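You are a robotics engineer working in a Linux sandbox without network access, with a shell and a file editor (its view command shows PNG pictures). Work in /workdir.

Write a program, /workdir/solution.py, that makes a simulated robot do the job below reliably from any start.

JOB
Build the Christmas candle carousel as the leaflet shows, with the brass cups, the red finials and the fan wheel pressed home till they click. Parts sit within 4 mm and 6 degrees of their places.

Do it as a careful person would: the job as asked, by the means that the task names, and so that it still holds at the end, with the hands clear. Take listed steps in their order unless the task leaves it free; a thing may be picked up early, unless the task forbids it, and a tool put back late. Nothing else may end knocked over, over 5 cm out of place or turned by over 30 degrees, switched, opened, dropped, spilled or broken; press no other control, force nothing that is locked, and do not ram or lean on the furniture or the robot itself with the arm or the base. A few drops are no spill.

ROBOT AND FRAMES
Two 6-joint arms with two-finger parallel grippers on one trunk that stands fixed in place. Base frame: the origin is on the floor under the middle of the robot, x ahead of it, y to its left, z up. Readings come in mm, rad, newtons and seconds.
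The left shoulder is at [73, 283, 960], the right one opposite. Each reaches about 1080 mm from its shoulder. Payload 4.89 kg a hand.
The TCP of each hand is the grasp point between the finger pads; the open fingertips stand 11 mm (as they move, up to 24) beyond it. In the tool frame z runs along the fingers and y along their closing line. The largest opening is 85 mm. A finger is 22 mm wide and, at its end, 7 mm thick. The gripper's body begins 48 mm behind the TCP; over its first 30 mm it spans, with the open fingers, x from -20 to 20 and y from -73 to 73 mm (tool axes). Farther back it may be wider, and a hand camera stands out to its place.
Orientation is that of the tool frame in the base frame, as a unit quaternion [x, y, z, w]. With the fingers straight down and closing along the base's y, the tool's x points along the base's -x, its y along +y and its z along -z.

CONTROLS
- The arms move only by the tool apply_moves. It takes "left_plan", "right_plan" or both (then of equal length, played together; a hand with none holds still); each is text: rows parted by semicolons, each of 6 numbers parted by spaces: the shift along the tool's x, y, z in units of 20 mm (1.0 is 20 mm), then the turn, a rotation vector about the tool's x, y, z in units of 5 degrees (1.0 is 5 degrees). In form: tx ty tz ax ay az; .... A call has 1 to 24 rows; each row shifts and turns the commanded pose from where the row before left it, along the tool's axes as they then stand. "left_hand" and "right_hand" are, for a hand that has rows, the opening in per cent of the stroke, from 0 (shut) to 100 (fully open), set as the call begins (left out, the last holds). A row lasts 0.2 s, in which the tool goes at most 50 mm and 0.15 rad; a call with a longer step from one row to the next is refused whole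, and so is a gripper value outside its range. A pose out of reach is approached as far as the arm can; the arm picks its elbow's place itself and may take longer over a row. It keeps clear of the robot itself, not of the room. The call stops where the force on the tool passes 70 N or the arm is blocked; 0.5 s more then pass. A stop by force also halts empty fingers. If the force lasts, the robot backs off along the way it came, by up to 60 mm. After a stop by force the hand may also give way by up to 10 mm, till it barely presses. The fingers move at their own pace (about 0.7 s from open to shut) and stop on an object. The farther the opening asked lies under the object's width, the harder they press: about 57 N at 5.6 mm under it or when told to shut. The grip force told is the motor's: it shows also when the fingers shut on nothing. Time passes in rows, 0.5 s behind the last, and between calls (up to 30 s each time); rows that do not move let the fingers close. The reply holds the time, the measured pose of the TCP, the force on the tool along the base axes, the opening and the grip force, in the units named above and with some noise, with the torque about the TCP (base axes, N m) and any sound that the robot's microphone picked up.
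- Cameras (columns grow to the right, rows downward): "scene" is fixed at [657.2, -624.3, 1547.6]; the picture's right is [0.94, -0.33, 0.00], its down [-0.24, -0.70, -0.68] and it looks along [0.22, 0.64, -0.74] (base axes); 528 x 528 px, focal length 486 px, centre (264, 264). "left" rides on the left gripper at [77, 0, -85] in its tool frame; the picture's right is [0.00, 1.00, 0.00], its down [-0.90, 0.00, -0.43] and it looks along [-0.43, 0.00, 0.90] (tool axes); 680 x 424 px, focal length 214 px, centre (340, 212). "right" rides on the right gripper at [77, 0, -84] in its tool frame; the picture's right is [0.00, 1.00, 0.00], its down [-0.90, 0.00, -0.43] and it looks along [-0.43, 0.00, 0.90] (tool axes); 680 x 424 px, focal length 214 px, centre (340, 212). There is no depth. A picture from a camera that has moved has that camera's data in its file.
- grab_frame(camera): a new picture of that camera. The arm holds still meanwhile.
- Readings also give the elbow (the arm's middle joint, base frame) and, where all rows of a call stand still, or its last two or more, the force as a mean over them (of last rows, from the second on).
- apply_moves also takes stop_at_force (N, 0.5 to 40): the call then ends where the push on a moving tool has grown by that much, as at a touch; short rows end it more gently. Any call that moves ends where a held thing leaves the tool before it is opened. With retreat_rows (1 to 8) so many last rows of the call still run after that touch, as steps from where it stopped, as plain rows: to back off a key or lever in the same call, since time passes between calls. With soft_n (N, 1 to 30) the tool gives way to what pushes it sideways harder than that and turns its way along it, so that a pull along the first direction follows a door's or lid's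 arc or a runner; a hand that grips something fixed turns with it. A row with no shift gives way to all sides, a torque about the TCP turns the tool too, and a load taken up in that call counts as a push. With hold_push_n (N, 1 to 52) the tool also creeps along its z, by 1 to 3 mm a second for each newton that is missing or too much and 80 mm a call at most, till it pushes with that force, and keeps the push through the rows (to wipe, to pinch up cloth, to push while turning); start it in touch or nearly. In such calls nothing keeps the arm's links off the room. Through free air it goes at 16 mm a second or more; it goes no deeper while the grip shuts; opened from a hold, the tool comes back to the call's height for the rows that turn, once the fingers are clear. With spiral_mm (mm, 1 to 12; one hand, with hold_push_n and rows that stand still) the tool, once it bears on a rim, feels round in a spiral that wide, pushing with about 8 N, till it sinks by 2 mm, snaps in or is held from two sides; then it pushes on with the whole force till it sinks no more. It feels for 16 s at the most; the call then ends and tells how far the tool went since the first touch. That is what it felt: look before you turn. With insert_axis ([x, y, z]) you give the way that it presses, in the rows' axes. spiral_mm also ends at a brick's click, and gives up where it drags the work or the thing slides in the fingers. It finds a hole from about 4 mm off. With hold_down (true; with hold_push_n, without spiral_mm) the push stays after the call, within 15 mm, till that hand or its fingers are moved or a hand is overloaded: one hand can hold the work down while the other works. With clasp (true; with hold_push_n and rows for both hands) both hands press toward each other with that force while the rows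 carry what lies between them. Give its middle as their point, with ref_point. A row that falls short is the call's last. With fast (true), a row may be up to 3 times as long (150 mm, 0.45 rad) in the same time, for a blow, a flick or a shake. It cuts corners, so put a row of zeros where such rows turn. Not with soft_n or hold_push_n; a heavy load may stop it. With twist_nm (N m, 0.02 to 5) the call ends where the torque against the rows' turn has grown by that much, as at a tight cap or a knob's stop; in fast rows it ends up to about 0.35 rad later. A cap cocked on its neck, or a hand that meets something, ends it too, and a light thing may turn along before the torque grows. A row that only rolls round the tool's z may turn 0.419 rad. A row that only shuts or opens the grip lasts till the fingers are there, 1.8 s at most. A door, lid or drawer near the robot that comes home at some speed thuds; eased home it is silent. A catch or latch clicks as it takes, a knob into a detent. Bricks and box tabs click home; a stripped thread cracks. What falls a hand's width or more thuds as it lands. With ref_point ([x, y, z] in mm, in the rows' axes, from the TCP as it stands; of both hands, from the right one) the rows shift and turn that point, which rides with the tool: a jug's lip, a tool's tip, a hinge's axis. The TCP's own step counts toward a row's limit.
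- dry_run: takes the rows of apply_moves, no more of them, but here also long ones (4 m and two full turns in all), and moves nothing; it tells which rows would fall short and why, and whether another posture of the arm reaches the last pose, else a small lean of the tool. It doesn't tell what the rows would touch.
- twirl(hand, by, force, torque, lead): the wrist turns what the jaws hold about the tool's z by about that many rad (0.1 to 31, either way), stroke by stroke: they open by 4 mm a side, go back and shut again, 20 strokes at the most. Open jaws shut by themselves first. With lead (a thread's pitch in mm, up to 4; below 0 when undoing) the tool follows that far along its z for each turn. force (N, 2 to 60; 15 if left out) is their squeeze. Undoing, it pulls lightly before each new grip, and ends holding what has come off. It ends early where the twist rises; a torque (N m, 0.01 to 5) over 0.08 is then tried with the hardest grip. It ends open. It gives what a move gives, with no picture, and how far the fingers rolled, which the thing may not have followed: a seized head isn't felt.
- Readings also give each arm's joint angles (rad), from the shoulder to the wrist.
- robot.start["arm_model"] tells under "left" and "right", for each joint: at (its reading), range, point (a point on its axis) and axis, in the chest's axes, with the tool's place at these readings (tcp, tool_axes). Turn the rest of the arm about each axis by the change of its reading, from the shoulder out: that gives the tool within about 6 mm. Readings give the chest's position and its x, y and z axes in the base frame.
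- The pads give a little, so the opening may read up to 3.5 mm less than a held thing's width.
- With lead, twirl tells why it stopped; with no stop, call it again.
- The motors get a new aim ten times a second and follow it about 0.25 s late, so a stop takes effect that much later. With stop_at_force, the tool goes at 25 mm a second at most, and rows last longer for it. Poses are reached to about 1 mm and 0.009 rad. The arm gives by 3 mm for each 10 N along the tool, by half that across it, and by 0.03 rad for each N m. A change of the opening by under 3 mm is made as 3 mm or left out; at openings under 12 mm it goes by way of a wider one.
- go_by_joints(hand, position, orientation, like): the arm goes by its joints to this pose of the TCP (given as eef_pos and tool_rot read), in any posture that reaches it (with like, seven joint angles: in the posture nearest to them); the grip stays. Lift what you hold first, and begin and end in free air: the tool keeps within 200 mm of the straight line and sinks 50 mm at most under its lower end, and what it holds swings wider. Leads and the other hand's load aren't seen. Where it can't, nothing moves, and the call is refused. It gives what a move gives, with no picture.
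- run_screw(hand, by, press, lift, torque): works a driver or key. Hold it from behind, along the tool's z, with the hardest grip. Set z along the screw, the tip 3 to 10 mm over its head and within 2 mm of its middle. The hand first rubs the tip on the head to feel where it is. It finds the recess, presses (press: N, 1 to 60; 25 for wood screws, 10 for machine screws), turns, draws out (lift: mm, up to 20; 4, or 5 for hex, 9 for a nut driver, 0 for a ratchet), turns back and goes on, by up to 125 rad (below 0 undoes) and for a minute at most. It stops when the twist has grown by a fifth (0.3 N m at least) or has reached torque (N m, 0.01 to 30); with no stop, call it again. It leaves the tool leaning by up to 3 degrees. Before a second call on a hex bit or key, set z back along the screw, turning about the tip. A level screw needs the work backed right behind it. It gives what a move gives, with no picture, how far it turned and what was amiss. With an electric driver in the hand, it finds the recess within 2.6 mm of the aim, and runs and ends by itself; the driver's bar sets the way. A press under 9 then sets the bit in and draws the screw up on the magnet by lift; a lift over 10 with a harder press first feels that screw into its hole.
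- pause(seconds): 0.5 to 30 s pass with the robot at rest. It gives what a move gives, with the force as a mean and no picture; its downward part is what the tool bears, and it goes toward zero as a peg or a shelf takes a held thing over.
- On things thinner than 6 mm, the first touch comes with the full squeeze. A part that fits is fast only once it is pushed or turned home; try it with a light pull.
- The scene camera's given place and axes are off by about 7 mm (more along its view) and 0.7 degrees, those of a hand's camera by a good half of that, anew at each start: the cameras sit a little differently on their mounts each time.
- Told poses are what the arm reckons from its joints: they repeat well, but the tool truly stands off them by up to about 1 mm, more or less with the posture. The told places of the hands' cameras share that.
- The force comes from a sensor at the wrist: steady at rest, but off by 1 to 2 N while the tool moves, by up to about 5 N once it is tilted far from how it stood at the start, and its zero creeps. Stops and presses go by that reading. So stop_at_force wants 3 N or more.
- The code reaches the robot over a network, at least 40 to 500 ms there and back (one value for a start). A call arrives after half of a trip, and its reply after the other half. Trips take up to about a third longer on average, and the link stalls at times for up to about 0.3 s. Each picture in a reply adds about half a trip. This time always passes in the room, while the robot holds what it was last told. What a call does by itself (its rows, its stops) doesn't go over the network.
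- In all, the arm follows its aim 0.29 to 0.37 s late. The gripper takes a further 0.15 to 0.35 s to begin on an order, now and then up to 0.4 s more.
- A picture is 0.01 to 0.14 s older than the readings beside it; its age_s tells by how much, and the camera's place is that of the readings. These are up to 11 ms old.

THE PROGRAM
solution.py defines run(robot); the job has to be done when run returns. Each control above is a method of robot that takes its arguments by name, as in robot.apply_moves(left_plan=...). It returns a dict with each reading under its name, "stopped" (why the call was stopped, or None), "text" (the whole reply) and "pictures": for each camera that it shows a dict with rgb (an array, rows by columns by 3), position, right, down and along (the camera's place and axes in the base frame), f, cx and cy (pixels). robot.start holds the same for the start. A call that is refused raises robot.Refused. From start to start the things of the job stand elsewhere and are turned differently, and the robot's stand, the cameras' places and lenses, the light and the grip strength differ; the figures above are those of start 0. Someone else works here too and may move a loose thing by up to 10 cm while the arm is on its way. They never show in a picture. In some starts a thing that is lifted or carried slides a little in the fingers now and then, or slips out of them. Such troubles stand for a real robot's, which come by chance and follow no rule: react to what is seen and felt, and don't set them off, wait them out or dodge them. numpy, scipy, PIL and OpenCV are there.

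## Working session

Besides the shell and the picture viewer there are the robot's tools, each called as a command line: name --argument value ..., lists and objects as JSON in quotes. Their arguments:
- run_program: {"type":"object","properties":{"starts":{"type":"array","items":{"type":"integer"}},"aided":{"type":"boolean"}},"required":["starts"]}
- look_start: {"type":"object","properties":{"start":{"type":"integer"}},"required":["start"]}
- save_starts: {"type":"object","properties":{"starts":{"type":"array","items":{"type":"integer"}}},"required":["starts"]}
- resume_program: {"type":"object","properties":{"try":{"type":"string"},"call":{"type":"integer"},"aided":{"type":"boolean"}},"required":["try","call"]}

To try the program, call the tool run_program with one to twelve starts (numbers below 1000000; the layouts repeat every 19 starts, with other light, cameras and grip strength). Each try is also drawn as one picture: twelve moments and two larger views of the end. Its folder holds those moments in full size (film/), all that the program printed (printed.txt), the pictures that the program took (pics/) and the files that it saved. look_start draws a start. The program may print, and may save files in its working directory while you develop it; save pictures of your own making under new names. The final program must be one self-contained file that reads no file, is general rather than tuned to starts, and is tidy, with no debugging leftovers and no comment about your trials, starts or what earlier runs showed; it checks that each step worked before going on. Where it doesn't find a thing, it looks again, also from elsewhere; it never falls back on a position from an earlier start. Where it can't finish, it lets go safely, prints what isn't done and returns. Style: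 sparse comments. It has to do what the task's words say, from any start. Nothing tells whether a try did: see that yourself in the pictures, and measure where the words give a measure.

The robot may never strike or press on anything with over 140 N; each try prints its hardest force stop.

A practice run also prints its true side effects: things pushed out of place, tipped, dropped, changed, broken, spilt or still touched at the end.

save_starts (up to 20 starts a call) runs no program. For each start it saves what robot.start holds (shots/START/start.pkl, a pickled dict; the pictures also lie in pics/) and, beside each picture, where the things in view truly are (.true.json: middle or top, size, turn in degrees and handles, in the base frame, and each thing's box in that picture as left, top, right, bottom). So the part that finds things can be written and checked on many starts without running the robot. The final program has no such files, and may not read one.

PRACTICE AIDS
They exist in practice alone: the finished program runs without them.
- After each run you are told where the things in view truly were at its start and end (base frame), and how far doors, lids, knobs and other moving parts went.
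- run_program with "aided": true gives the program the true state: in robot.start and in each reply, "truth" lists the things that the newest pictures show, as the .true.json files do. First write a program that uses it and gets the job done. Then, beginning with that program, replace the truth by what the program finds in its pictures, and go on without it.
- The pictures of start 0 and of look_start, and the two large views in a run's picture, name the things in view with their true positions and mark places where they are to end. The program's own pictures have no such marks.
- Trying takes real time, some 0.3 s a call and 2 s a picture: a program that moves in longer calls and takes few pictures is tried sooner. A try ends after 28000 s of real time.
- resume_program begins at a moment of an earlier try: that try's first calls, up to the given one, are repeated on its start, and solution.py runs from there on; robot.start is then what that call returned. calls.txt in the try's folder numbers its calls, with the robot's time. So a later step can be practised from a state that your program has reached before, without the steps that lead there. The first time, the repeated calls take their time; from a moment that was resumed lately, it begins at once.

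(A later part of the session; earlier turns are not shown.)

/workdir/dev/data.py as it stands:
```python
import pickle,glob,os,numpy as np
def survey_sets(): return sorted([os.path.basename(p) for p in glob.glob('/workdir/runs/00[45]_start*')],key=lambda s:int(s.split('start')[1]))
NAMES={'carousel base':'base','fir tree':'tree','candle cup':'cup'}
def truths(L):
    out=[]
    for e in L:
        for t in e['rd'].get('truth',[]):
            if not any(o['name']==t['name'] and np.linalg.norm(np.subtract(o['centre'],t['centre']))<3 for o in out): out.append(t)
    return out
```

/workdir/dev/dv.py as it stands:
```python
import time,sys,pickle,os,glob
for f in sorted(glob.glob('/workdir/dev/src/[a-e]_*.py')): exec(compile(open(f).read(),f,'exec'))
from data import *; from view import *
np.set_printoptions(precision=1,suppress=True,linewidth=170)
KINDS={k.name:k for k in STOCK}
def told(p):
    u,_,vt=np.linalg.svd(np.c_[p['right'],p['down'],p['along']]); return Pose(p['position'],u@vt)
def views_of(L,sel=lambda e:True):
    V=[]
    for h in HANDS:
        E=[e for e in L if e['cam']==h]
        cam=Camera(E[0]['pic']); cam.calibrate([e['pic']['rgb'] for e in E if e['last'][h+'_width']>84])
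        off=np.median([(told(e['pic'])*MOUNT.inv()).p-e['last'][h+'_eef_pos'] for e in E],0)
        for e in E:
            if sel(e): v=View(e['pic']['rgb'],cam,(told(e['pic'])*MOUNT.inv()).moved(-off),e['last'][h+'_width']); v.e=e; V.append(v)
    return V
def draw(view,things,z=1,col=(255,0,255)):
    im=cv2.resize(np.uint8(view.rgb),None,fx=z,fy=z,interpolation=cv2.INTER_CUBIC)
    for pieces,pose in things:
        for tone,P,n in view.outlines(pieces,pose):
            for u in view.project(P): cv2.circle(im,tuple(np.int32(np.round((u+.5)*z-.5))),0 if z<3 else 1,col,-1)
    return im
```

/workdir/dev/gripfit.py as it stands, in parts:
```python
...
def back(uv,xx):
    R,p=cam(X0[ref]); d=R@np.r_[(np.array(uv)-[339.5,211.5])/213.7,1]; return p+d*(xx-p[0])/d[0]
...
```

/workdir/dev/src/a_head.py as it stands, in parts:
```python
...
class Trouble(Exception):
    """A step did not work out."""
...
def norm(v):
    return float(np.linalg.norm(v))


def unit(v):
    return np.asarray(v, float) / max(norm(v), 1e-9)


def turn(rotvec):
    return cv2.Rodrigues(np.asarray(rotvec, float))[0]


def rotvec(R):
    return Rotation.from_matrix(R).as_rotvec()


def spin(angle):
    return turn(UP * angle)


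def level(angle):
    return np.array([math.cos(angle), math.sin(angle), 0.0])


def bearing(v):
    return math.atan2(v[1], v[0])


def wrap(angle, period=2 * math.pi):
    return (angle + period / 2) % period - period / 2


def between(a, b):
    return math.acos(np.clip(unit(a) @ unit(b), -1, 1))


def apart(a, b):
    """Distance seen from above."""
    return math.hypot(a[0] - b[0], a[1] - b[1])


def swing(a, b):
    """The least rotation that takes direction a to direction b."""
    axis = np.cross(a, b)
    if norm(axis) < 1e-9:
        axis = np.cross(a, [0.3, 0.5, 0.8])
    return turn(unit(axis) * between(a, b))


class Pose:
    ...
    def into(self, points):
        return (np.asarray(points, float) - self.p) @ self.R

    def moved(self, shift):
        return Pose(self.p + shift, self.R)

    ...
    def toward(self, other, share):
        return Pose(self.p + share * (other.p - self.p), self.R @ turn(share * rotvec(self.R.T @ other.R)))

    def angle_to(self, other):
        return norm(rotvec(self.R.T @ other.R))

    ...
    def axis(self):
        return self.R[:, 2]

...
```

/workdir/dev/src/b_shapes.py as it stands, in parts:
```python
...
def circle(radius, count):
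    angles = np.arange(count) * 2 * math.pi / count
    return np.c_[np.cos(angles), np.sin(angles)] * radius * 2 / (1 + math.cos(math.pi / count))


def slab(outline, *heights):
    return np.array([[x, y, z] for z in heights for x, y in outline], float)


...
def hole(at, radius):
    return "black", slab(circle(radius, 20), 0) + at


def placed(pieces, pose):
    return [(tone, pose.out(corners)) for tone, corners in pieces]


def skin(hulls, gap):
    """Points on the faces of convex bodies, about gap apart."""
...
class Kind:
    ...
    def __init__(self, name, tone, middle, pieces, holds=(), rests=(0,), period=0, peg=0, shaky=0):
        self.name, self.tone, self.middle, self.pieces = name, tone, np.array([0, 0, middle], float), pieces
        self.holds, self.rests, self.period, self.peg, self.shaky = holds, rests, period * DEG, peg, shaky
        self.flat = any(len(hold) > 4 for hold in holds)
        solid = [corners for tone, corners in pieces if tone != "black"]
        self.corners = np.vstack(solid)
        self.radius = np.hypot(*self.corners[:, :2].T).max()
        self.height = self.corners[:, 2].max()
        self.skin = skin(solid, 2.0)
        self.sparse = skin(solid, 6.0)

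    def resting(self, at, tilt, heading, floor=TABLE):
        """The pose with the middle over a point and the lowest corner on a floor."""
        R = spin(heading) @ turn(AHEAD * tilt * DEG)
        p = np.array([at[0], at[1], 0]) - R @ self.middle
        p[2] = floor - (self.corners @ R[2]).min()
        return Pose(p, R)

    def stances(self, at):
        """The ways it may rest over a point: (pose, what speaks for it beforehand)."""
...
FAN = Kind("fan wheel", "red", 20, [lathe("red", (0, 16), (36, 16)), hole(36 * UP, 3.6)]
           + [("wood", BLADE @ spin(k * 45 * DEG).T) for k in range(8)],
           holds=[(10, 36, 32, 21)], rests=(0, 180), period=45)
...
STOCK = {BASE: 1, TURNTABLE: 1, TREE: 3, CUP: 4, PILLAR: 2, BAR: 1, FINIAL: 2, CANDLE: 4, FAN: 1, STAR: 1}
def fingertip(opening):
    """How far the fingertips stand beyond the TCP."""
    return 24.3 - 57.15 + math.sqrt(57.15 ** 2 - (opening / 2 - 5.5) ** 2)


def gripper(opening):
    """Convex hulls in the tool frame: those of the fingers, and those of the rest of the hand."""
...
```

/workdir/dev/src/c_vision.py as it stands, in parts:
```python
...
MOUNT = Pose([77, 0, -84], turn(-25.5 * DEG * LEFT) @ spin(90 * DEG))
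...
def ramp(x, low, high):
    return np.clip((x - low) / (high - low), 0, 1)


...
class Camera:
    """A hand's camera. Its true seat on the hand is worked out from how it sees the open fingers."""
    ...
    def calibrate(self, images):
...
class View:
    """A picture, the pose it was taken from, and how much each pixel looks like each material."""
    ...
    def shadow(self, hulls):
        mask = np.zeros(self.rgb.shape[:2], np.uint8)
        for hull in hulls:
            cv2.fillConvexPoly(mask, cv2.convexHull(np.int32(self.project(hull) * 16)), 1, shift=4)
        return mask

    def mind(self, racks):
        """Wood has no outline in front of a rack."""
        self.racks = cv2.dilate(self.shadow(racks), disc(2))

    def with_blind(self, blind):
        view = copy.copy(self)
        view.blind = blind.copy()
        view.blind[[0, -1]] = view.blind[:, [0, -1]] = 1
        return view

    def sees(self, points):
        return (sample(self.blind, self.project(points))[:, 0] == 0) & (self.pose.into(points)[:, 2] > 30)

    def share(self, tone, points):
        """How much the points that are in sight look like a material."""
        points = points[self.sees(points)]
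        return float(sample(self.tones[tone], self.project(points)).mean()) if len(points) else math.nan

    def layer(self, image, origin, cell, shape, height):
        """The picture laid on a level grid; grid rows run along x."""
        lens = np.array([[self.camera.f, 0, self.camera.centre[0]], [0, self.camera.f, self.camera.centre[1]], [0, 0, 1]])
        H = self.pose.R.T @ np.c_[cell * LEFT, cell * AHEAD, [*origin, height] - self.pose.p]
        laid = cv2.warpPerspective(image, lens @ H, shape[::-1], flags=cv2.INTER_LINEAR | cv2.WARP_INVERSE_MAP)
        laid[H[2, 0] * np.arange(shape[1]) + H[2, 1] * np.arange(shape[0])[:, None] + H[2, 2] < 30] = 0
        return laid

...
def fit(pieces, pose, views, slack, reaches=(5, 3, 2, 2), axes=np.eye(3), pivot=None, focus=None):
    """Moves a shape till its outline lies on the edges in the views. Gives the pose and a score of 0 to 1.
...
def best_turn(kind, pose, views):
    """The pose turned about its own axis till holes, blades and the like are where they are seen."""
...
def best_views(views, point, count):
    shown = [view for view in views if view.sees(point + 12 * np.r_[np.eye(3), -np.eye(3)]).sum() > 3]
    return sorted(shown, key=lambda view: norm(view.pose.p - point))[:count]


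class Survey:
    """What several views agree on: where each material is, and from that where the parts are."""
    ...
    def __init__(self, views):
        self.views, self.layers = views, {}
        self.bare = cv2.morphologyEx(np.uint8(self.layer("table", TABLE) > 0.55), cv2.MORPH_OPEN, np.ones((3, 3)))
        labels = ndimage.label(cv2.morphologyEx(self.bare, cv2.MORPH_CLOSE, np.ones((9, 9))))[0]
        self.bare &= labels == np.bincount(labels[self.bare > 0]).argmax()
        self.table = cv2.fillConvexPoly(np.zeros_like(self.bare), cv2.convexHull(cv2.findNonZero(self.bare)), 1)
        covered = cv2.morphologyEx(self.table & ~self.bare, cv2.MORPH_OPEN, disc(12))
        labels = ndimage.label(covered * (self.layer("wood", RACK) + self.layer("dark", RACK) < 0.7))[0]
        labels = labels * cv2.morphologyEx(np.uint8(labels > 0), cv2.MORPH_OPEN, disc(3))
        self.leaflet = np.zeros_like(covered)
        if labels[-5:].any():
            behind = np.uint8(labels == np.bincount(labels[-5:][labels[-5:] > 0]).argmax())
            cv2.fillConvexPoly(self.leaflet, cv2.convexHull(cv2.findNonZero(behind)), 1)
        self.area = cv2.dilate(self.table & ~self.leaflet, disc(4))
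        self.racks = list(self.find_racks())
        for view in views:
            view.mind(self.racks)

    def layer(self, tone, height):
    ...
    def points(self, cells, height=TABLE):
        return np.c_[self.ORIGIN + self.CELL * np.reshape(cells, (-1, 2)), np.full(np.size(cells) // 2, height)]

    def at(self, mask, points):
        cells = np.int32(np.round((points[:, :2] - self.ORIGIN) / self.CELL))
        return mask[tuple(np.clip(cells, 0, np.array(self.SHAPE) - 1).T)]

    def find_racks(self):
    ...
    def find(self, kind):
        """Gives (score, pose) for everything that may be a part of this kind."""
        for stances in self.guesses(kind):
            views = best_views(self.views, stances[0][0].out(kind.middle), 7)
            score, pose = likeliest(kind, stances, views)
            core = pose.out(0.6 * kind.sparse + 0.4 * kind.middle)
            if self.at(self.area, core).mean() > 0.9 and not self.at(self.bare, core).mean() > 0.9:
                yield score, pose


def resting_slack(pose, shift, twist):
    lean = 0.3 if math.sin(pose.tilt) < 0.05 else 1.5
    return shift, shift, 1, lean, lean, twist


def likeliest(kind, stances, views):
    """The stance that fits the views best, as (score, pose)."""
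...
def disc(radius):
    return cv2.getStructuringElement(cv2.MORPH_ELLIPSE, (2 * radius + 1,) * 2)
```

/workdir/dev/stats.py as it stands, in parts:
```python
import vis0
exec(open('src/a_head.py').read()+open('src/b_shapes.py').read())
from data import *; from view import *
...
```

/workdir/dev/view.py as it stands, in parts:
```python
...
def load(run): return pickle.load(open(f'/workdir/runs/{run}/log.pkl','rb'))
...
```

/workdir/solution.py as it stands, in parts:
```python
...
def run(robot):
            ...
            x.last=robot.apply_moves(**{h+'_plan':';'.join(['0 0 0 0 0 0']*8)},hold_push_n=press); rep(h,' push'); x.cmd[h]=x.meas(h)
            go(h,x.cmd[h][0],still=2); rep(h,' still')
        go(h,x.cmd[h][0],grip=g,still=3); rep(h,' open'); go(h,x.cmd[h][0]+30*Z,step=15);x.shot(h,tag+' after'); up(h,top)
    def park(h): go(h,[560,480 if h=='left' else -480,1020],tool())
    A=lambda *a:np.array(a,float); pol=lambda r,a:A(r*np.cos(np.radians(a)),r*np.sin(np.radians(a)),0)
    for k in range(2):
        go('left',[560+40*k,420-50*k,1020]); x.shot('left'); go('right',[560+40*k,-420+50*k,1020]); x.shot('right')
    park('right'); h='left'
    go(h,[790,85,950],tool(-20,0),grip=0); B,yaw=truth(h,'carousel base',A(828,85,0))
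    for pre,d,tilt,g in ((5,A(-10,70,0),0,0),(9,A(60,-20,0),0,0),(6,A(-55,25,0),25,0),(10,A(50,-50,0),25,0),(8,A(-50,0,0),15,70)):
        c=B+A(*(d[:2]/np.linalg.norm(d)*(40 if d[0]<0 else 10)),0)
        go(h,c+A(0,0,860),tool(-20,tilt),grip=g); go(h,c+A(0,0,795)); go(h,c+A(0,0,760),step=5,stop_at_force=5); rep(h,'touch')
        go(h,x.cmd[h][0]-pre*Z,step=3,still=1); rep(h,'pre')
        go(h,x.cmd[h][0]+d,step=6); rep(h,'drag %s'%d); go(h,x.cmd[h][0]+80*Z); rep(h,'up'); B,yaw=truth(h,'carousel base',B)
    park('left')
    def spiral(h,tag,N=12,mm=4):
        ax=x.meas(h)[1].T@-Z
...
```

View /workdir/pics/a.png

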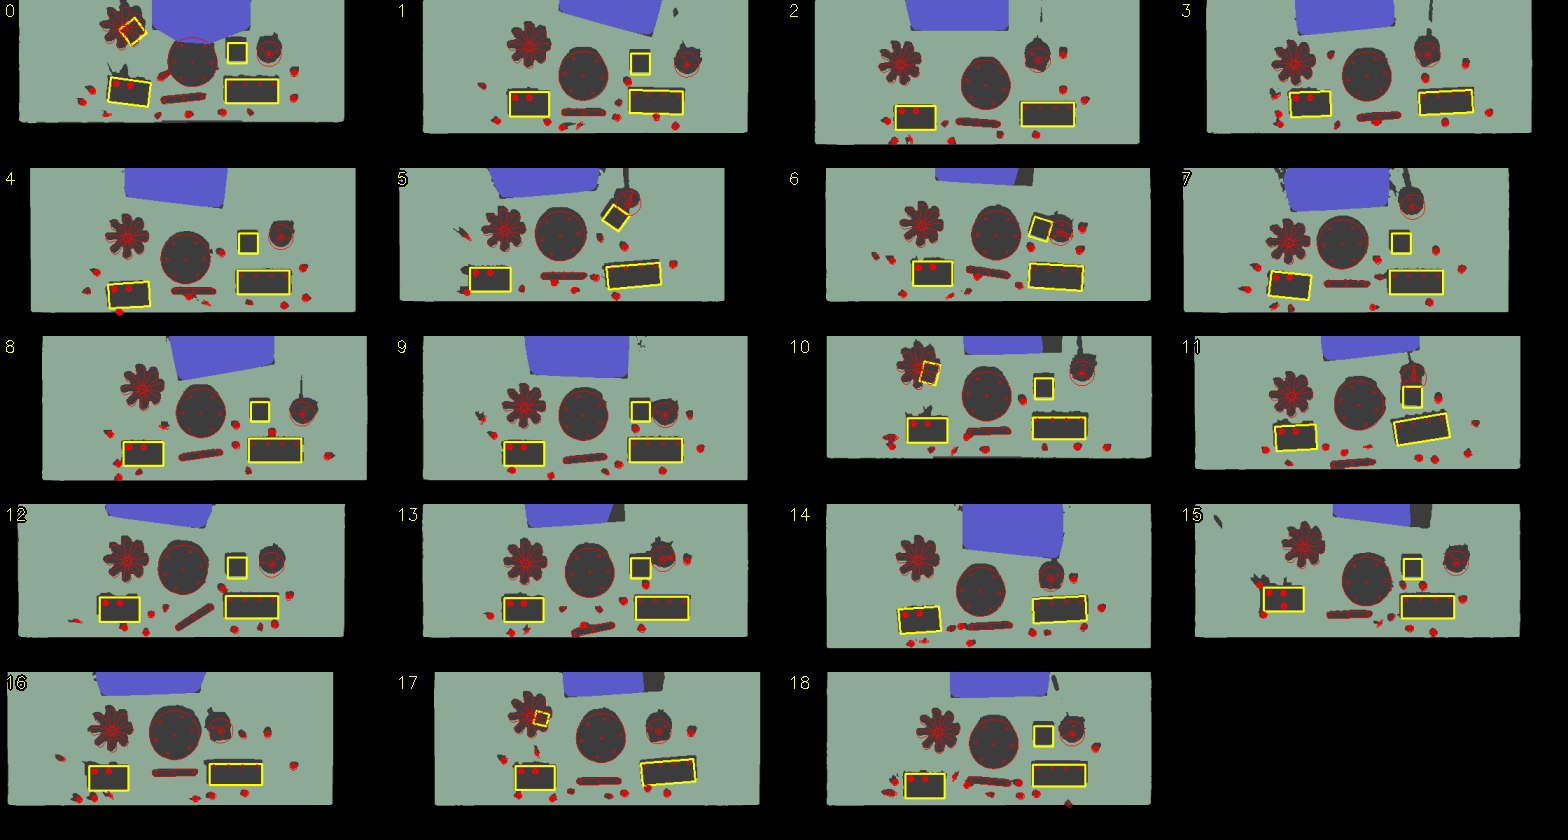

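```bash
cd /workdir/dev; python3 - <<'E'
s=open('src/c_vision.py').read()
a=s.index('        covered = cv2.morphologyEx(self.table'); b=s.index('        self.racks = list(self.find_racks())')
s=s[:a]+'''        self.area = cv2.dilate(self.table, disc(4))
'''+s[b:]
s=s.replace('''    def at(self, mask, points):
        cells = np.int32(np.round((points[:, :2] - self.ORIGIN) / self.CELL))
        return mask[tuple(np.clip(cells, 0, np.array(self.SHAPE) - 1).T)]
''','''    def cells(self, points):
        cells = np.int32(np.round((np.asarray(points)[:, :2] - self.ORIGIN) / self.CELL))
        return tuple(np.clip(cells, 0, np.array(self.SHAPE) - 1).T)

    def leaflet(self, explained):
        """Points over whatever large thing covers the table but is no part and no rack."""
        known = np.zeros_like(self.bare)
        known[self.cells(explained)] = 1
        covered = self.table & ~self.bare & ~cv2.dilate(known, disc(6))
        depth = cv2.distanceTransform(cv2.morphologyEx(covered, cv2.MORPH_OPEN, disc(14)), cv2.DIST_L2, 3)
        return self.points(np.argwhere(depth > 0)) + np.outer(20 + 4 * self.CELL * depth[depth > 0], UP)
''')
s=s.replace("if self.at(self.area, core).mean() > 0.9 and not self.at(self.bare, core).mean() > 0.9:","if self.area[self.cells(core)].mean() > 0.9:")
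open('src/c_vision.py','w').write(s)
s=open('src/b_shapes.py').read()
s=s.replace('''        self.sparse = skin(solid, 6.0)
''','''        self.sparse = skin(solid, 6.0)
        self.faces = [ConvexHull(corners).equations for corners in solid]

    def contains(self, points):
        return np.any([(points @ faces[:, :3].T + faces[:, 3]).max(1) < 1 for faces in self.faces], 0)
''')
open('src/b_shapes.py','w').write(s)
E
cat > src/d_arm.py <<'E'
# ---------------------------------------------------------------- arms

UPPER_ARM, FOREARM, WRIST_BACK, WRIST_SIDE, WRIST_LINK = 425.0, 392.0, 242.0, 134.0, 100.0
STROKE = 85.0


def aimed(heading, tilt):
    """A tool that points down and, by the tilt, toward the heading. Its camera is at the back."""
    return spin(heading) @ turn(-tilt * LEFT) @ np.diag([-1.0, 1, -1])


def dot(a, b):
    return (a * b).sum(-1)


class Posture:
    """How an arm stands with its tool at one pose, or at each of many."""

    def __init__(self, arm, p, R):
        z = R[..., 2]
        wrist = p - WRIST_BACK * z - arm.root
        radius = np.maximum(np.hypot(wrist[..., 0], wrist[..., 1]), 2 * WRIST_SIDE)
        heading = np.arctan2(wrist[..., 1], wrist[..., 0]) + np.arcsin(arm.side * WRIST_SIDE / radius)
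        self.out = np.stack([np.cos(heading), np.sin(heading), 0 * heading], -1)
        across = np.cross(UP, self.out)
        self.link = np.cross(z, across)
        self.link /= np.linalg.norm(self.link, axis=-1, keepdims=True) + 1e-9
        knuckle = wrist - WRIST_LINK * self.link
        self.forward = dot(knuckle, self.out)
        self.rise = knuckle[..., 2]
        self.span = np.hypot(self.forward, self.rise)
        self.roll = np.arctan2(dot(R[..., 1], self.link), -dot(R[..., 0], self.link))
        self.tilt = np.arccos(np.clip(-z[..., 2], -1, 1))
        bend = np.arccos(np.clip((UPPER_ARM ** 2 + self.span ** 2 - FOREARM ** 2) / (2 * UPPER_ARM * self.span), -1, 1))
        lean = (np.arctan2(self.forward, self.rise) - bend)[..., None]
        elbow = UPPER_ARM * (np.sin(lean) * self.out + np.cos(lean) * UP)
        end = knuckle + arm.side * 127 * across
        self.joints = arm.root + np.stack([wrist, knuckle, (knuckle + end) / 2, end]
                                          + [end + k * (elbow - end) for k in (0.2, 0.4, 0.6)], -2)

    def strain(self):
        """How awkward the posture is; endless where the arm can't take it."""
        possible = (self.span < 797) & (self.forward > 290) & (abs(self.roll) < 2.9) & (self.tilt < 62 * DEG)
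        return np.where(possible, (self.tilt / 0.7) ** 2 + ramp(self.span, 765, 797) + 0.15 * abs(self.roll), np.inf)


class Arm:
    def __init__(self, robot, hand):
        self.robot, self.hand, self.side = robot, hand, 1 if hand == "left" else -1
        self.root = np.add(robot.start["chest position"], robot.start["arm_model"][hand]["point"][0])
        self.camera, self.offsets = Camera(robot.start["pictures"][hand]), []
        self.part, self.held, self.opening, self.heard = None, None, STROKE, ""
        self.read(robot.start)
        self.aim = self.pose

    def read(self, reply):
        hand = self.hand
        self.pose = Pose(reply[hand + "_eef_pos"], Rotation.from_quat(reply[hand + "_tool_rot"]).as_matrix())
        self.force, self.width = np.array(reply[hand + "_contact_force"], float), reply[hand + "_width"]
        self.heard += str(reply.get("heard", ""))

    def play(self, poses, step=35.0, still=0, opening=None, pushing=False, **options):
        """Leads the tool through the poses. Gives why it was stopped, or None.

        Rows start from the measured pose, except while the arm pushes and so lags behind its aim.
        """
        if not pushing:
            self.aim = self.pose
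        if opening is not None:
            self.opening = min(opening, STROKE)
            options[self.hand + "_hand"] = round(100 * self.opening / STROKE, 1)
        path = [self.aim]
        for goal in poses:
            last = path[-1]
            count = math.ceil(max(norm(goal.p - last.p) / step, last.angle_to(goal) / 0.135, 1e-3))
            path += [last.toward(goal, k / count) for k in range(1, count + 1)]
        path += path[-1:] * still
        rows = [np.r_[a.into(b.p) / 20, rotvec(a.R.T @ b.R) / (5 * DEG)] for a, b in zip(path, path[1:])]
        for first in range(0, len(rows), 24):
            plan = "; ".join(" ".join("%.5f" % value for value in row) for row in rows[first:first + 24])
            reply = self.robot.apply_moves(**{self.hand + "_plan": plan}, **options)
            self.read(reply)
            LOG.move(self, reply, path[min(first + 24, len(rows))], options)  #DEV
            if reply["stopped"]:
                self.aim = self.pose
                return reply["stopped"]
        self.aim = path[-1]
        return None

    def in_reach(self, pose):
        """The pose, drawn in toward the shoulder if it is too far."""
        for _ in range(3):
            posture = Posture(self, pose.p, pose.R)
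            pose = pose.moved(-posture.out * max(posture.forward - math.sqrt(806 ** 2 - posture.rise ** 2), 0))
        return pose

    def column(self, pose, start, end):
        """Poses straight over a pose, from one height to another."""
        heights = np.linspace(start, end, math.ceil(abs(end - start) / 34) + 1)[1:]
        return [self.in_reach(pose.moved((height - pose.p[2]) * UP)) for height in heights]

    def sweep(self, start, goal, height):
        """Level poses round the shoulder from over start to over goal, with no joint near its end."""
        def state(pose):
            arm = pose.p - self.root
            return np.r_[apart(pose.p, self.root), bearing(arm), Posture(self, pose.p, pose.R).roll, pose.axis]

        first, last = state(start), state(goal)
        angle = abs(last - first)[1:3].sum() + between(start.axis, goal.axis)
        count = math.ceil(max(apart(start.p, goal.p) / 33, angle / 0.14, 1))
        poses = []
        for radius, heading, roll, *z in np.linspace(first, last, count + 1):
            p, z = np.r_[(self.root + radius * level(heading))[:2], height], unit(z)
            x = -Posture(self, p, swing(UP, z)).link
            poses.append(self.in_reach(Pose(p, np.c_[x, np.cross(z, x), z] @ spin(roll))))
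        return poses

    def picture(self):
        """A picture, the tool's pose as it was taken, and the opening."""
        picture = self.robot.grab_frame(camera=self.hand)["pictures"][self.hand]
        u, _, vt = np.linalg.svd(np.c_[picture["right"], picture["down"], picture["along"]])
        tool = Pose(picture["position"], u @ vt) * MOUNT.inv()
        self.offsets.append(tool.p - self.pose.p)
        LOG.picture(self, picture, tool.moved(-np.median(self.offsets, 0)))  #DEV
        return picture["rgb"], tool.moved(-np.median(self.offsets, 0)), self.width


E
cat > src/e_plan.py <<'E'
# ---------------------------------------------------------------- planning

class Ground:
    """How high things stand, seen from above, with their outlines widened by 2, 4, 8, 16 and 64 mm."""
    CELL = 2.0

    def __init__(self, points, floor=TABLE):
        self.floor, self.origin = floor, points[:, :2].min(0) - 70
        self.shape = np.int32((points[:, :2].max(0) + 70 - self.origin) / self.CELL)
        heights = np.zeros(self.shape.prod(), np.uint8)
        np.maximum.at(heights, self.index(points), np.uint8(np.clip(points[:, 2] - floor + 0.5, 0, 255)))
        maps = [cv2.dilate(heights.reshape(self.shape), disc(cells)) for cells in (1, 2, 4, 8)]
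        self.maps = [m.ravel() for m in maps + [cv2.dilate(maps[-1], disc(8), iterations=3)]]

    def index(self, points):
        i, j = (np.clip(np.int32((points[..., k] - self.origin[k]) / self.CELL + 0.5), 0, self.shape[k] - 1) for k in (0, 1))
        return i * self.shape[1] + j

    def gaps(self, points, *levels):
        """For each set of points, the least height over the ground at each level of widening."""
        index, heights = self.index(points), points[..., 2] - self.floor
        return [(heights - self.maps[k][index]).min(-1) for k in levels]


@functools.lru_cache(None)
def hand_points(opening):
    return [np.float32(skin(hulls, gap)) for hulls, gap in zip(gripper(opening), (4, 12))]


def spread(p, R, points):
    """The points of a tool, for each of many poses."""
    return points @ np.float32(R).transpose(0, 2, 1) + np.float32(p)[:, None]


class Grasp:
    """A way to hold a part: the tool's pose in the part's frame, before any turn about the part's axis."""

    def __init__(self, pose, width, cost, across=None):
        self.pose, self.width, self.cost, self.across = pose, round(width), cost, across
        self.opening = self.width + 18
        self.lean = between(pose.axis, -UP)

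    def turned(self, angle):
        return Grasp(Pose((0, 0, 0), spin(angle)) * self.pose, self.width, self.cost, self.across)


TURNS = np.array([spin(k * 15 * DEG) for k in range(24)])


@functools.lru_cache(None)
def grasps(kind):
    """For each hold and lean, the best places of the pads that reach so far down and so far past the axis."""
    found = []
    for (low, high, width, floor, *across), lean in itertools.product(kind.holds, (0, 10, 20, 30, 38, 45, 52, 59)):
        R = aimed(0, lean * DEG)
        tips = np.array([[x, 0, z] for x in range(-16, 25) for z in range(low - 24, high + 8)], float)

        def margins(points):
            x, _, z = ((points - tips[:, None]) @ R).T
            return np.minimum(11 - abs(x), np.minimum(-z, 38 + z)).T

        line = margins(np.outer(np.arange(low + 0.5, high), UP))
        length, depth = (line > 1).sum(1), line.max(1)
        cost = 8 / np.maximum(length, 0.1) + 2 / np.maximum(depth, 0.1) + 0.003 * abs(tips[:, 2] - kind.middle[2])
        wide = kind.skin @ spin(sum(across) * DEG)
        wide = np.unique(np.round(wide[abs(wide[:, 1]) > width / 2 + 0.8] * [0.5, 0, 0.5]), axis=0) * 2
        cost[(length < 4) | (depth < 2.5) | (margins(np.r_[wide, [[0, 0, -99]]]).max(1) > -0.8)] = np.inf
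        past, lowest = tips[:, 0] + 11 * math.cos(lean * DEG), tips[:, 2] - 11 * math.sin(lean * DEG)
        chosen = set()
        for most, least in itertools.product((99, 7.5, 6, 4.5)[:4 if lean > 25 else 1], np.linspace(floor, high - 7, 4)):
            allowed = np.where((past <= most) & (lowest >= least), cost, np.inf)
            if allowed.min() < np.inf and (most == 99 or len(kind.rests) > 1 and kind is not FAN):
                chosen.add(allowed.argmin())
        for k, flip in itertools.product(sorted(chosen), (0, math.pi)):
            found.append(Grasp(Pose(tips[k] - fingertip(width) * R[:, 2], R @ spin(flip)), width, cost[k], *across))
    return found


def hand_cost(ground, p, R, opening):
    """What it costs to have the hand at each pose, for how near it comes to things."""
    fingers, rest = hand_points(opening)
    touching, near, close = ground.gaps(spread(p, R, fingers), 0, 1, 2)
    body, wide = ground.gaps(spread(p, R, rest), 2, 3)
    cost = 1.5 * (near < 1) + 0.4 * (close < 1) + 0.6 * ramp(-near, -4, -1.5) + 0.5 * (wide < 8)
    return np.where((touching < 1.4) | (body < 4), np.inf, cost)


def arm_cost(ground, posture):
    gap = ground.gaps(posture.joints, 4)[0] - 62
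    return posture.strain() + np.where(gap < 3, np.inf, ramp(-gap, -25, -3))


class Stop:
    """A pose at which a part is taken or left, with the cost of each arm, grasp and turn about the part's axis.

    symmetry: the turn about its axis that makes no difference here, 0 for any. rise: the way out of a hole.
    """

    def __init__(self, kind, pose, arms, holds, symmetry, extra=0.0, rise=0.0, seat=None):
        self.kind, self.pose, self.arms, self.holds = kind, pose, arms, holds
        self.extra, self.seat, self.checked = extra, seat, False
        self.stride = max(round(symmetry / (15 * DEG)), 1)
        self.R = pose.R @ TURNS @ np.array([grasp.pose.R for grasp in holds])[:, None]
        self.p = pose.out(np.array([grasp.pose.p for grasp in holds]) @ TURNS.transpose(0, 2, 1)).transpose(1, 0, 2)
        tips = np.array([fingertip(grasp.width) for grasp in holds])[:, None]
        lowest = self.p[..., 2] + tips * self.R[..., 2, 2] - 11 * abs(self.R[..., 2, 0])
        barred = [[grasp.across is not None and (15 * k - grasp.across) % 180 > 0 for k in range(24)] for grasp in holds]
        self.own = np.where(np.array(barred) | (lowest < TABLE + 1.4), np.inf, 4 * abs(self.R[..., 2, 1]))
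        self.own += [np.where(Posture(arm, self.p + (rise + 25) * UP, self.R).span < 804, 0, np.inf) for arm in arms][0] * 0 \
            if False else 0
        self.own = self.own + np.array([np.where(Posture(arm, self.p + (rise + 25) * UP, self.R).span < 804, 0, np.inf)
                                        for arm in arms])
        self.cost = self.own + np.array([Posture(arm, self.p, self.R).strain() for arm in arms])

    def check(self, ground):
        """Adds the cost of coming near other things, or near the part itself with the open hand."""
        itself = Ground(self.pose.out(self.kind.skin), self.pose.out(self.kind.corners)[:, 2].min() - 60)
        room = np.full(self.p.shape[:2], np.inf)
        for width, opening in {(grasp.width, grasp.opening) for grasp in self.holds}:
            some = np.isfinite(self.cost).any(0) & np.array([[grasp.width == width] for grasp in self.holds])
            p, R = self.p[some], self.R[some]
            fingers, rest = hand_points(opening)
            bumps = (itself.gaps(spread(p, R, fingers), 0)[0] < 1) | (itself.gaps(spread(p, R, rest), 1)[0] < 3)
            room[some] = np.maximum(hand_cost(ground, p, R, width), hand_cost(ground, p, R, opening)) + np.where(bumps, np.inf, 0)
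        self.cost = self.own + room + np.array([arm_cost(ground, Posture(arm, self.p, self.R)) for arm in self.arms])
        self.checked = True

    def best(self):
        """For each arm, grasp and turn, the least cost among the turns that make no difference."""
        folded = self.cost.reshape(*self.cost.shape[:2], -1, self.stride).min(2)
        return np.tile(folded, 24 // self.stride) + self.extra

    def tool(self, arm, grasp, turn_index):
        """The tool's pose for the cheapest turn that comes to the same as the given one."""
        turns = np.arange(turn_index % self.stride, 24, self.stride)
        k = turns[self.cost[arm, grasp, turns].argmin()]
        return Pose(self.p[grasp, k], self.R[grasp, k])


def first_move(start, relays, goals, ground):
    """The cheapest way from the start to any goal in up to three moves.

    Gives its cost and its first move as (arm, grasp, tool pose to take, stop, tool pose to leave), or None.
    """
    holding = np.array([[grasp.cost + 1.5] for grasp in start.holds])
    while True:
        layers = [[(stop.best(), [stop]) for stop in goals]]
        for _ in range(2 if relays else 0):
            costs = np.array([cost for cost, _ in layers[-1]]) + holding
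            least, which = costs.min(0), costs.argmin(0)
            onward = [(stop, stop.best(), stop.best() + least) for stop in relays]
            layers.append([(cost + total.min() - stop.extra, [stop] + layers[-1][which.flat[total.argmin()]][1])
                           for stop, cost, total in onward])
        taking = start.best() + holding
        totals, chain = min(((taking + cost, chain) for cost, chain in sum(layers, [])), key=lambda way: way[0].min())
        if totals.min() == np.inf:
            return np.inf, None
        unchecked = [stop for stop in [start] + chain if not stop.checked]
        if not unchecked:
            arm, grasp, k = np.unravel_index(totals.argmin(), totals.shape)
            return totals.min(), (start.arms[arm], start.holds[grasp], start.tool(arm, grasp, k), chain[0],
                                  chain[0].tool(arm, grasp, k))
        for stop in unchecked:
            stop.check(ground)


E
python3 - <<'E'
s=open('/workdir/dev/src/e_plan.py').read()
a=s.index("        self.own += [np.where(Posture"); b=s.index("        self.own = self.own + np.array")
s=s[:a]+s[b:]
open('/workdir/dev/src/e_plan.py','w').write(s)
E
cat > t10.py <<'E'
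from dv import *
class R: start=pickle.load(open('/workdir/shots/0/start.pkl','rb'))
for h in HANDS:
    a=Arm(R,h); P=Posture(a,a.pose.p,a.pose.R); print(P.roll,P.span,P.joints[[0,1,3]],R.start[h+'_joint angles'])
    S=a.sweep(a.pose,Pose([800,100,1000],aimed(.3,.4)@spin(2)),1050); print(len(S),S[0].angle_to(a.pose),S[-1].angle_to(Pose([800,100,1000],aimed(.3,.4)@spin(2))))
for k in STOCK:
    if k.holds:
        t=time.time(); G=grasps(k); print(k.name,len(G),'%.1fs'%(time.time()-t),[(round(g.lean/DEG),round(g.cost,1)) for g in G[::2]][::max(1,len(G)//24)])
print([len(x) for x in hand_points(40)])
E
python3 t10.py
```

```text
0.09051601273464328 543.490588045675 [[ 609.3  335.2 1280.1]
 [ 509.7  326.2 1279.7]
 [ 498.3  452.7 1279.7]] [-0.091, 0.143, 0.0, 1.688, 1.834, 1.571, -0.091]
16 8.61436470736684e-15 1.0732858175817788e-16
0.26074294084838234 534.4698436608733 [[ 539.3 -153.5 1274.8]
 [ 442.7 -179.3 1274.8]
 [ 475.4 -302.  1274.8]] [0.26, 0.129, 0.0, 1.717, 1.847, 1.571, 0.26]
19 1.1799943009908418e-16 1.6634896646244884e-16
turntable 272 1.2s [(0, np.float64(2.1)), (20, np.float64(0.8)), (30, np.float64(0.7)), (38, np.float64(0.8)), (45, np.float64(2.5)), (59, np.float64(2.6)), (59, np.float64(0.8)), (20, np.float64(0.5)), (30, np.float64(1.3)), (38, np.float64(2.3)), (45, np.float64(0.6)), (52, np.float64(0.6)), (59, np.float64(2.4))]
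tree 88 0.0s [(0, np.float64(1.7)), (10, np.float64(1.0)), (10, np.float64(2.0)), (20, np.float64(1.4)), (30, np.float64(1.7)), (30, np.float64(2.5)), (30, np.float64(1.4)), (38, np.float64(1.8)), (38, np.float64(1.3)), (45, np.float64(1.8)), (45, np.float64(1.3)), (52, np.float64(2.1)), (52, np.float64(1.1)), (59, np.float64(1.9)), (59, np.float64(1.1))]
cup 90 0.0s [(0, np.float64(1.7)), (0, np.float64(0.9)), (10, np.float64(1.3)), (20, np.float64(1.0)), (30, np.float64(2.4)), (30, np.float64(1.6)), (30, np.float64(1.0)), (38, np.float64(2.1)), (38, np.float64(1.0)), (45, np.float64(2.1)), (45, np.float64(1.0)), (52, np.float64(2.6)), (52, np.float64(1.0)), (59, np.float64(2.7)), (59, np.float64(1.4))]
pillar 150 0.1s [(0, np.float64(1.8)), (20, np.float64(2.2)), (30, np.float64(2.3)), (38, np.float64(1.0)), (45, np.float64(1.0)), (59, np.float64(2.5)), (0, np.float64(0.4)), (30, np.float64(2.4)), (30, np.float64(0.4)), (38, np.float64(0.4)), (45, np.float64(0.6)), (52, np.float64(0.5)), (59, np.float64(1.1))]
cross bar 64 0.0s [(0, np.float64(1.6)), (0, np.float64(1.1)), (10, np.float64(1.0)), (10, np.float64(1.7)), (20, np.float64(1.1)), (20, np.float64(1.8)), (30, np.float64(1.1)), (30, np.float64(1.6)), (38, np.float64(1.1)), (38, np.float64(1.7)), (45, np.float64(1.1)), (45, np.float64(1.8)), (52, np.float64(1.1)), (52, np.float64(1.8)), (59, np.float64(1.2)), (59, np.float64(1.6))]
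finial 82 0.0s [(0, np.float64(1.7)), (0, np.float64(0.9)), (10, np.float64(1.4)), (20, np.float64(1.1)), (30, np.float64(2.8)), (30, np.float64(0.9)), (30, np.float64(2.2)), (38, np.float64(0.8)), (38, np.float64(2.1)), (45, np.float64(0.8)), (45, np.float64(2.1)), (52, np.float64(1.1)), (59, np.float64(2.2)), (59, np.float64(1.4))]
candle 136 0.0s [(0, np.float64(1.7)), (10, np.float64(0.4)), (20, np.float64(0.4)), (30, np.float64(1.3)), (30, np.float64(1.3)), (38, np.float64(1.5)), (38, np.float64(1.5)), (45, np.float64(1.4)), (45, np.float64(1.5)), (52, np.float64(1.4)), (52, np.float64(1.6)), (59, np.float64(2.4)), (59, np.float64(1.7)), (59, np.float64(2.3))]
fan wheel 64 0.4s [(0, np.float64(1.7)), (0, np.float64(0.8)), (10, np.float64(0.8)), (10, np.float64(1.4)), (20, np.float64(0.9)), (20, np.float64(1.6)), (30, np.float64(0.9)), (30, np.float64(1.4)), (38, np.float64(0.9)), (38, np.float64(1.5)), (45, np.float64(0.8)), (45, np.float64(1.5)), (52, np.float64(0.9)), (52, np.float64(1.6)), (59, np.float64(0.9)), (59, np.float64(1.5))]
star 138 0.1s [(0, np.float64(1.7)), (10, np.float64(1.0)), (20, np.float64(0.5)), (30, np.float64(1.4)), (30, np.float64(0.5)), (38, np.float64(1.5)), (38, np.float64(0.5)), (45, np.float64(1.4)), (52, np.float64(1.4)), (52, np.float64(1.0)), (59, np.float64(1.3)), (59, np.float64(1.1)), (38, np.float64(1.9)), (52, np.float64(1.5))]
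[462, 831]
```

```bash
cd /workdir/dev; cat > src/f_world.py <<'E'
# ---------------------------------------------------------------- what is where

class Part:
    def __init__(self, kind, pose, views=()):
        self.kind, self.pose, self.views = kind, pose, list(views)
        self.seat, self.seen_close = None, False

    @property
    def middle(self):
        return self.pose.out(self.kind.middle)

    @property
    def top(self):
        return self.pose.out(self.kind.corners)[:, 2].max()

    @property
    def racked(self):
        return self.pose.tilt < 0.1 and TABLE + 2.5 < self.pose.p[2] < RACK - 4

    def overlaps(self, other):
        return any(a.kind.contains(a.pose.into(b.pose.out(b.kind.sparse))).mean() > 0.15
                   for a, b in ((self, other), (other, self)))


class Seat:
    """Where a part belongs, in the frame of the base or of the turntable. depth: how far it slides in."""

    def __init__(self, kind, at, depth, symmetry=0, clicks=False):
        self.kind, self.local, self.depth, self.symmetry, self.clicks = kind, Pose(at), depth, symmetry * DEG, clicks
        self.part, self.pressed = None, False

    @property
    def done(self):
        return self.part is not None and (self.pressed or not self.clicks)


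def leaflet_steps():
    return ([Seat(TURNTABLE, 8 * UP, 12, symmetry=60)]
            + [Seat(TREE, p + 22 * UP, 8) for p in TREE_HOLES]
            + [Seat(CUP, p + 10 * UP, 10, clicks=True) for p in CUP_HOLES]
            + [Seat(PILLAR, p + 7 * UP, 13) for p in PILLAR_HOLES]
            + [Seat(BAR, 130 * UP, 60, symmetry=180)]
            + [Seat(FINIAL, p + 144 * UP, 12, clicks=True) for p in PILLAR_HOLES]
            + [Seat(CANDLE, p + 25 * UP, 14) for p in CUP_HOLES]
            + [Seat(FAN, 172 * UP, 18, symmetry=45, clicks=True), Seat(STAR, 198 * UP, 10, symmetry=180)])


class World:
    def __init__(self):
        self.seats, self.parts, self.racks = leaflet_steps(), [], []
        self.base, self.survey, self.fixed = None, None, np.zeros((0, 3))
        self.stale = True

    def loose(self, kind=None):
        return [part for part in self.parts if not part.seat and part is not self.base and kind in (None, part.kind)]

    def ground(self, without=None):
        points = [part.pose.out(part.kind.skin) for part in self.parts if part is not without]
        return Ground(np.vstack(points + [self.fixed, box((450, 1250), (-750, 750), [TABLE])]))

    def in_base(self, seat):
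        return self.seats[0].local * seat.local if seat.kind is TREE else seat.local

    def place_of(self, seat):
        return self.base.pose * self.in_base(seat)

    def set_base(self, pose):
        self.base.pose = Pose([*pose.p[:2], TABLE], spin(pose.yaw))
        for seat in self.seats:
            if seat.part:
                seat.part.pose = self.place_of(seat)

    def turn_seat(self, seat, pose):
        """Notes how a part is turned in its seat."""
        seat.local = Pose(seat.local.p, seat.local.R @ spin((self.place_of(seat).inv() * pose).yaw))
        self.set_base(self.base.pose)

    def fill(self, seat, part):
        seat.part, seat.pressed, part.seat = part, False, seat
        self.turn_seat(seat, part.pose)

    def forget(self, part):
        if part.seat:
            part.seat.part = None
        self.parts.remove(part)

    def carousel(self):
        return BASE.pieces + sum((placed(seat.kind.pieces, self.in_base(seat)) for seat in self.seats if seat.part), [])

    def unhidden(self, views, point, own=None):
        """The views, blind where other parts stand in front of a point."""
        hulls = [corners for part in self.parts if part is not own for _, corners in placed(part.kind.pieces, part.pose)]
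        middles = np.array([corners.mean(0) for corners in hulls])
        masked = []
        for view in views:
            nearer = np.linalg.norm(middles - view.pose.p, axis=1) < norm(point - view.pose.p)
            front = [hulls[k] for k in np.flatnonzero(nearer & (middles[:, 2] > point[2]))]
            masked.append(view.with_blind(view.blind | view.shadow(front)))
        return masked

    def locate_carousel(self, views):
        pose, score = fit(self.carousel(), self.base.pose, views, (6, 6, 0.3, 0.1, 0.1, 4), (7, 4, 2, 2), pivot=20 * UP)
        LOG.say("carousel", round(score, 2), pose.p, round(pose.yaw / DEG, 1), LOG.truth("base", pose.p))  #DEV
        if score < 0.25:
            raise Trouble("the base is not where it was")
        self.set_base(pose)
        seat = self.seats[0]
        if seat.part:
            pieces = TURNTABLE.pieces + sum((placed(TREE.pieces, s.local) for s in self.seats[1:4] if s.part), [])
            starts = [seat.part.pose] + [best_turn(TURNTABLE, seat.part.pose, views)] * (not any(s.part for s in self.seats[1:4]))
            fits = [fit(pieces, start, views, (0.7, 0.7, 0.2, 0.1, 0.1, 15), (9, 5, 3, 2), pivot=30 * UP) for start in starts]
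            self.turn_seat(seat, max(fits, key=lambda entry: entry[1])[0])

    def locate_seat(self, seat, views):
        """The seat's pose, from what is seen right round it."""
        self.locate_carousel(views)
        rim = self.place_of(seat).out(seat.depth * UP)
        pose = self.base.pose
        if seat.kind is not BAR:
            pose, _ = fit(self.carousel(), pose, views, (1, 1, 0.2, 0.05, 0.05, 0.05), (2, 2), focus=rim)
        return Pose([*(pose * self.in_base(seat)).p[:2], self.place_of(seat).p[2]], self.place_of(seat).R)

    def refit(self, part, views):
        """Brings a loose part's pose in line with new views of it."""
        kind = part.kind
        views = self.unhidden(views + best_views(part.views, part.middle, 3), part.middle, part)
        pose, score = fit(kind.pieces, part.pose, views, resting_slack(part.pose, 4, 8), (7, 4, 2, 2))
        if not part.seen_close and (kind in (CUP, TREE, FINIAL) or score < 0.4):
            better, other = likeliest(kind, list(kind.stances(pose.out(kind.middle))), views)
            LOG.say("other", round(better, 2), other.p, round(other.tilt / DEG))  #DEV
            if better > score + 0.1 and (between(other.axis, pose.axis) > 8 * DEG or norm(other.p - pose.p) > 3):
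                pose = other
        newest = fit(kind.pieces, pose, views[:1], (1, 1, 0.5, 0.3, 0.3, 1), (2,))[1]
        LOG.say("refit", kind.name, round(score, 2), round(newest, 2), pose.out(kind.height / 2 * UP), round(pose.tilt / DEG), "moved", pose.p - part.pose.p, LOG.truth(kind.name, pose.p))  #DEV
        if newest < (0.12 if kind is PILLAR else 0.22):
            raise Trouble("the %s is not where it was" % kind.name)
        part.pose, part.seen_close = pose, True

    def sits(self, seat, views):
        """Whether the seat's part is seen to be down in it."""
        kind, place = seat.kind, self.place_of(seat)
        views = self.unhidden(views, place.out(kind.middle), seat.part)
        if kind is FAN:
            place = best_turn(kind, place, views)
        pose, score = fit(kind.pieces, place, views, (0.8, 0.8, 4, 2, 2, 10 * bool(kind.period)), (6, 4, 2, 2), pivot=0 * UP)
        high, limit = pose.p[2] - place.p[2], 3.5 if seat.done or not seat.clicks else 8
        LOG.say("sits", kind.name, round(score, 2), pose.p - place.p, round(pose.tilt / DEG, 1), LOG.truth(kind.name, pose.p))  #DEV
        if score < 0.22 or high > limit or pose.tilt > 6 * DEG:
            return False
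        if kind.period and kind is not BAR:
            self.turn_seat(seat, pose)
        return True

    def watch(self, view, carried):
        """Notes bare table, and whether any loose part in the view has gone from its place."""
        survey = self.survey
        table = view.tones["table"] * (1 - view.blind)
        survey.bare |= survey.table & (view.layer(table, survey.ORIGIN, survey.CELL, survey.SHAPE, TABLE) > 0.9)
        for part in self.loose():
            kind = part.kind
            body = np.vstack([corners.mean(0) + 0.5 * (corners - corners.mean(0)) for tone, corners in kind.pieces if tone == kind.tone])
            body = part.pose.out(body)
            if part is not carried and norm(part.middle - view.pose.p) < 450 and view.sees(body).mean() > 0.8:
                if view.share("table", body) > 0.6 and view.share(kind.tone, body) < 0.1:
                    LOG.say("gone", kind.name, part.middle)  #DEV
                    self.stale = True

    def take_stock(self, views):
        """Works out from a round of views what is built and where everything else is."""
        self.survey = survey = Survey(views)
        self.racks = survey.racks
        self.parts = [part for part in self.parts if part.seat]
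        self.find_base(views)
        for seat in self.seats:
            if seat.part and not self.sits(seat, best_views(views, seat.part.middle, 7)):
                self.forget(seat.part)
        wanted = [kind for kind in STOCK if sum(part.kind is kind for part in self.parts) < STOCK[kind]]
        found = [(score, Part(kind, pose, views)) for kind in wanted for score, pose in survey.find(kind)]
        for score, part in sorted(found, key=lambda entry: -entry[0]):
            spare = sum(other.kind is part.kind for other in self.parts) < STOCK[part.kind]
            if score > (0.33 if part.kind is PILLAR else 0.4) and spare and not any(map(part.overlaps, self.parts)):
                self.parts.append(part)
                self.adopt(part)
                LOG.say("found", part.kind.name, round(score, 2), part.pose.out(part.kind.height / 2 * UP), round(part.pose.tilt / DEG), LOG.truth(part.kind.name, part.pose.p))  #DEV
        self.racks = [rack for rack in self.racks if all(apart(rack.mean(0), fan.middle) > 80 for fan in self.loose(FAN))]
        self.racks += [slab(circle(50, 16) + part.pose.p[:2], TABLE, RACK) for part in self.loose(TURNTABLE) if part.racked]
        racks = skin(self.racks, 3.0) if self.racks else np.zeros((0, 3))
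        self.fixed = np.r_[racks, survey.leaflet(np.vstack([racks] + [part.pose.out(part.kind.skin) for part in self.parts]))]
        self.stale = False

    def find_base(self, views):
        found = sorted(self.survey.find(BASE), key=lambda entry: -entry[0]) if self.base is None or not self.parts else []
        if self.parts:
            found = [self.search_carousel(views)]
        if not found or found[0][0] < 0.3:
            raise Trouble("the base is not found")
        pose = found[0][1]
        if self.base:
            pose = Pose(pose.p, spin(self.base.pose.yaw + wrap(pose.yaw - self.base.pose.yaw, math.pi)))
        self.base = Part(BASE, pose)
        self.parts.append(self.base)
        self.set_base(pose)
        self.locate_carousel(best_views(views, pose.p, 7))

    def search_carousel(self, views):
        """Finds the base with parts on it, as (score, pose)."""
        views = best_views(views, self.base.pose.p, 7)
        dark = self.survey.layer("dark", RACK)
        cover = cv2.filter2D(dark, -1, np.float32(disc(35))) * self.survey.area
        centre = self.survey.points(np.unravel_index(cover.argmax(), cover.shape))[0]
        starts = [self.base.pose] + [Pose(centre, self.base.pose.R @ spin(a * DEG)) for a in range(-48, 49, 8)]
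        fits = [fit(self.carousel(), start, views, (15, 15, 0.3, 0.1, 0.1, 6), (14, 8, 4, 2), pivot=20 * UP) for start in starts]
        return max(fits, key=lambda entry: entry[1])[::-1]

    def adopt(self, part):
        """Takes a part that turns up in an empty seat as placed."""
        for seat in self.seats:
            offset = self.place_of(seat).into(part.pose.p)
            if seat.kind is part.kind and not seat.part and apart(offset, (0, 0)) < 3 and part.pose.tilt < 5 * DEG:
                if -4 < offset[2] < (7 if seat.clicks else 2.5) and (seat.kind is not TREE or self.seats[0].part):
                    self.fill(seat, part)

    def room(self, without, keep_out):
        """For each cell of the table, how far it is to the nearest thing or edge."""
        survey = self.survey
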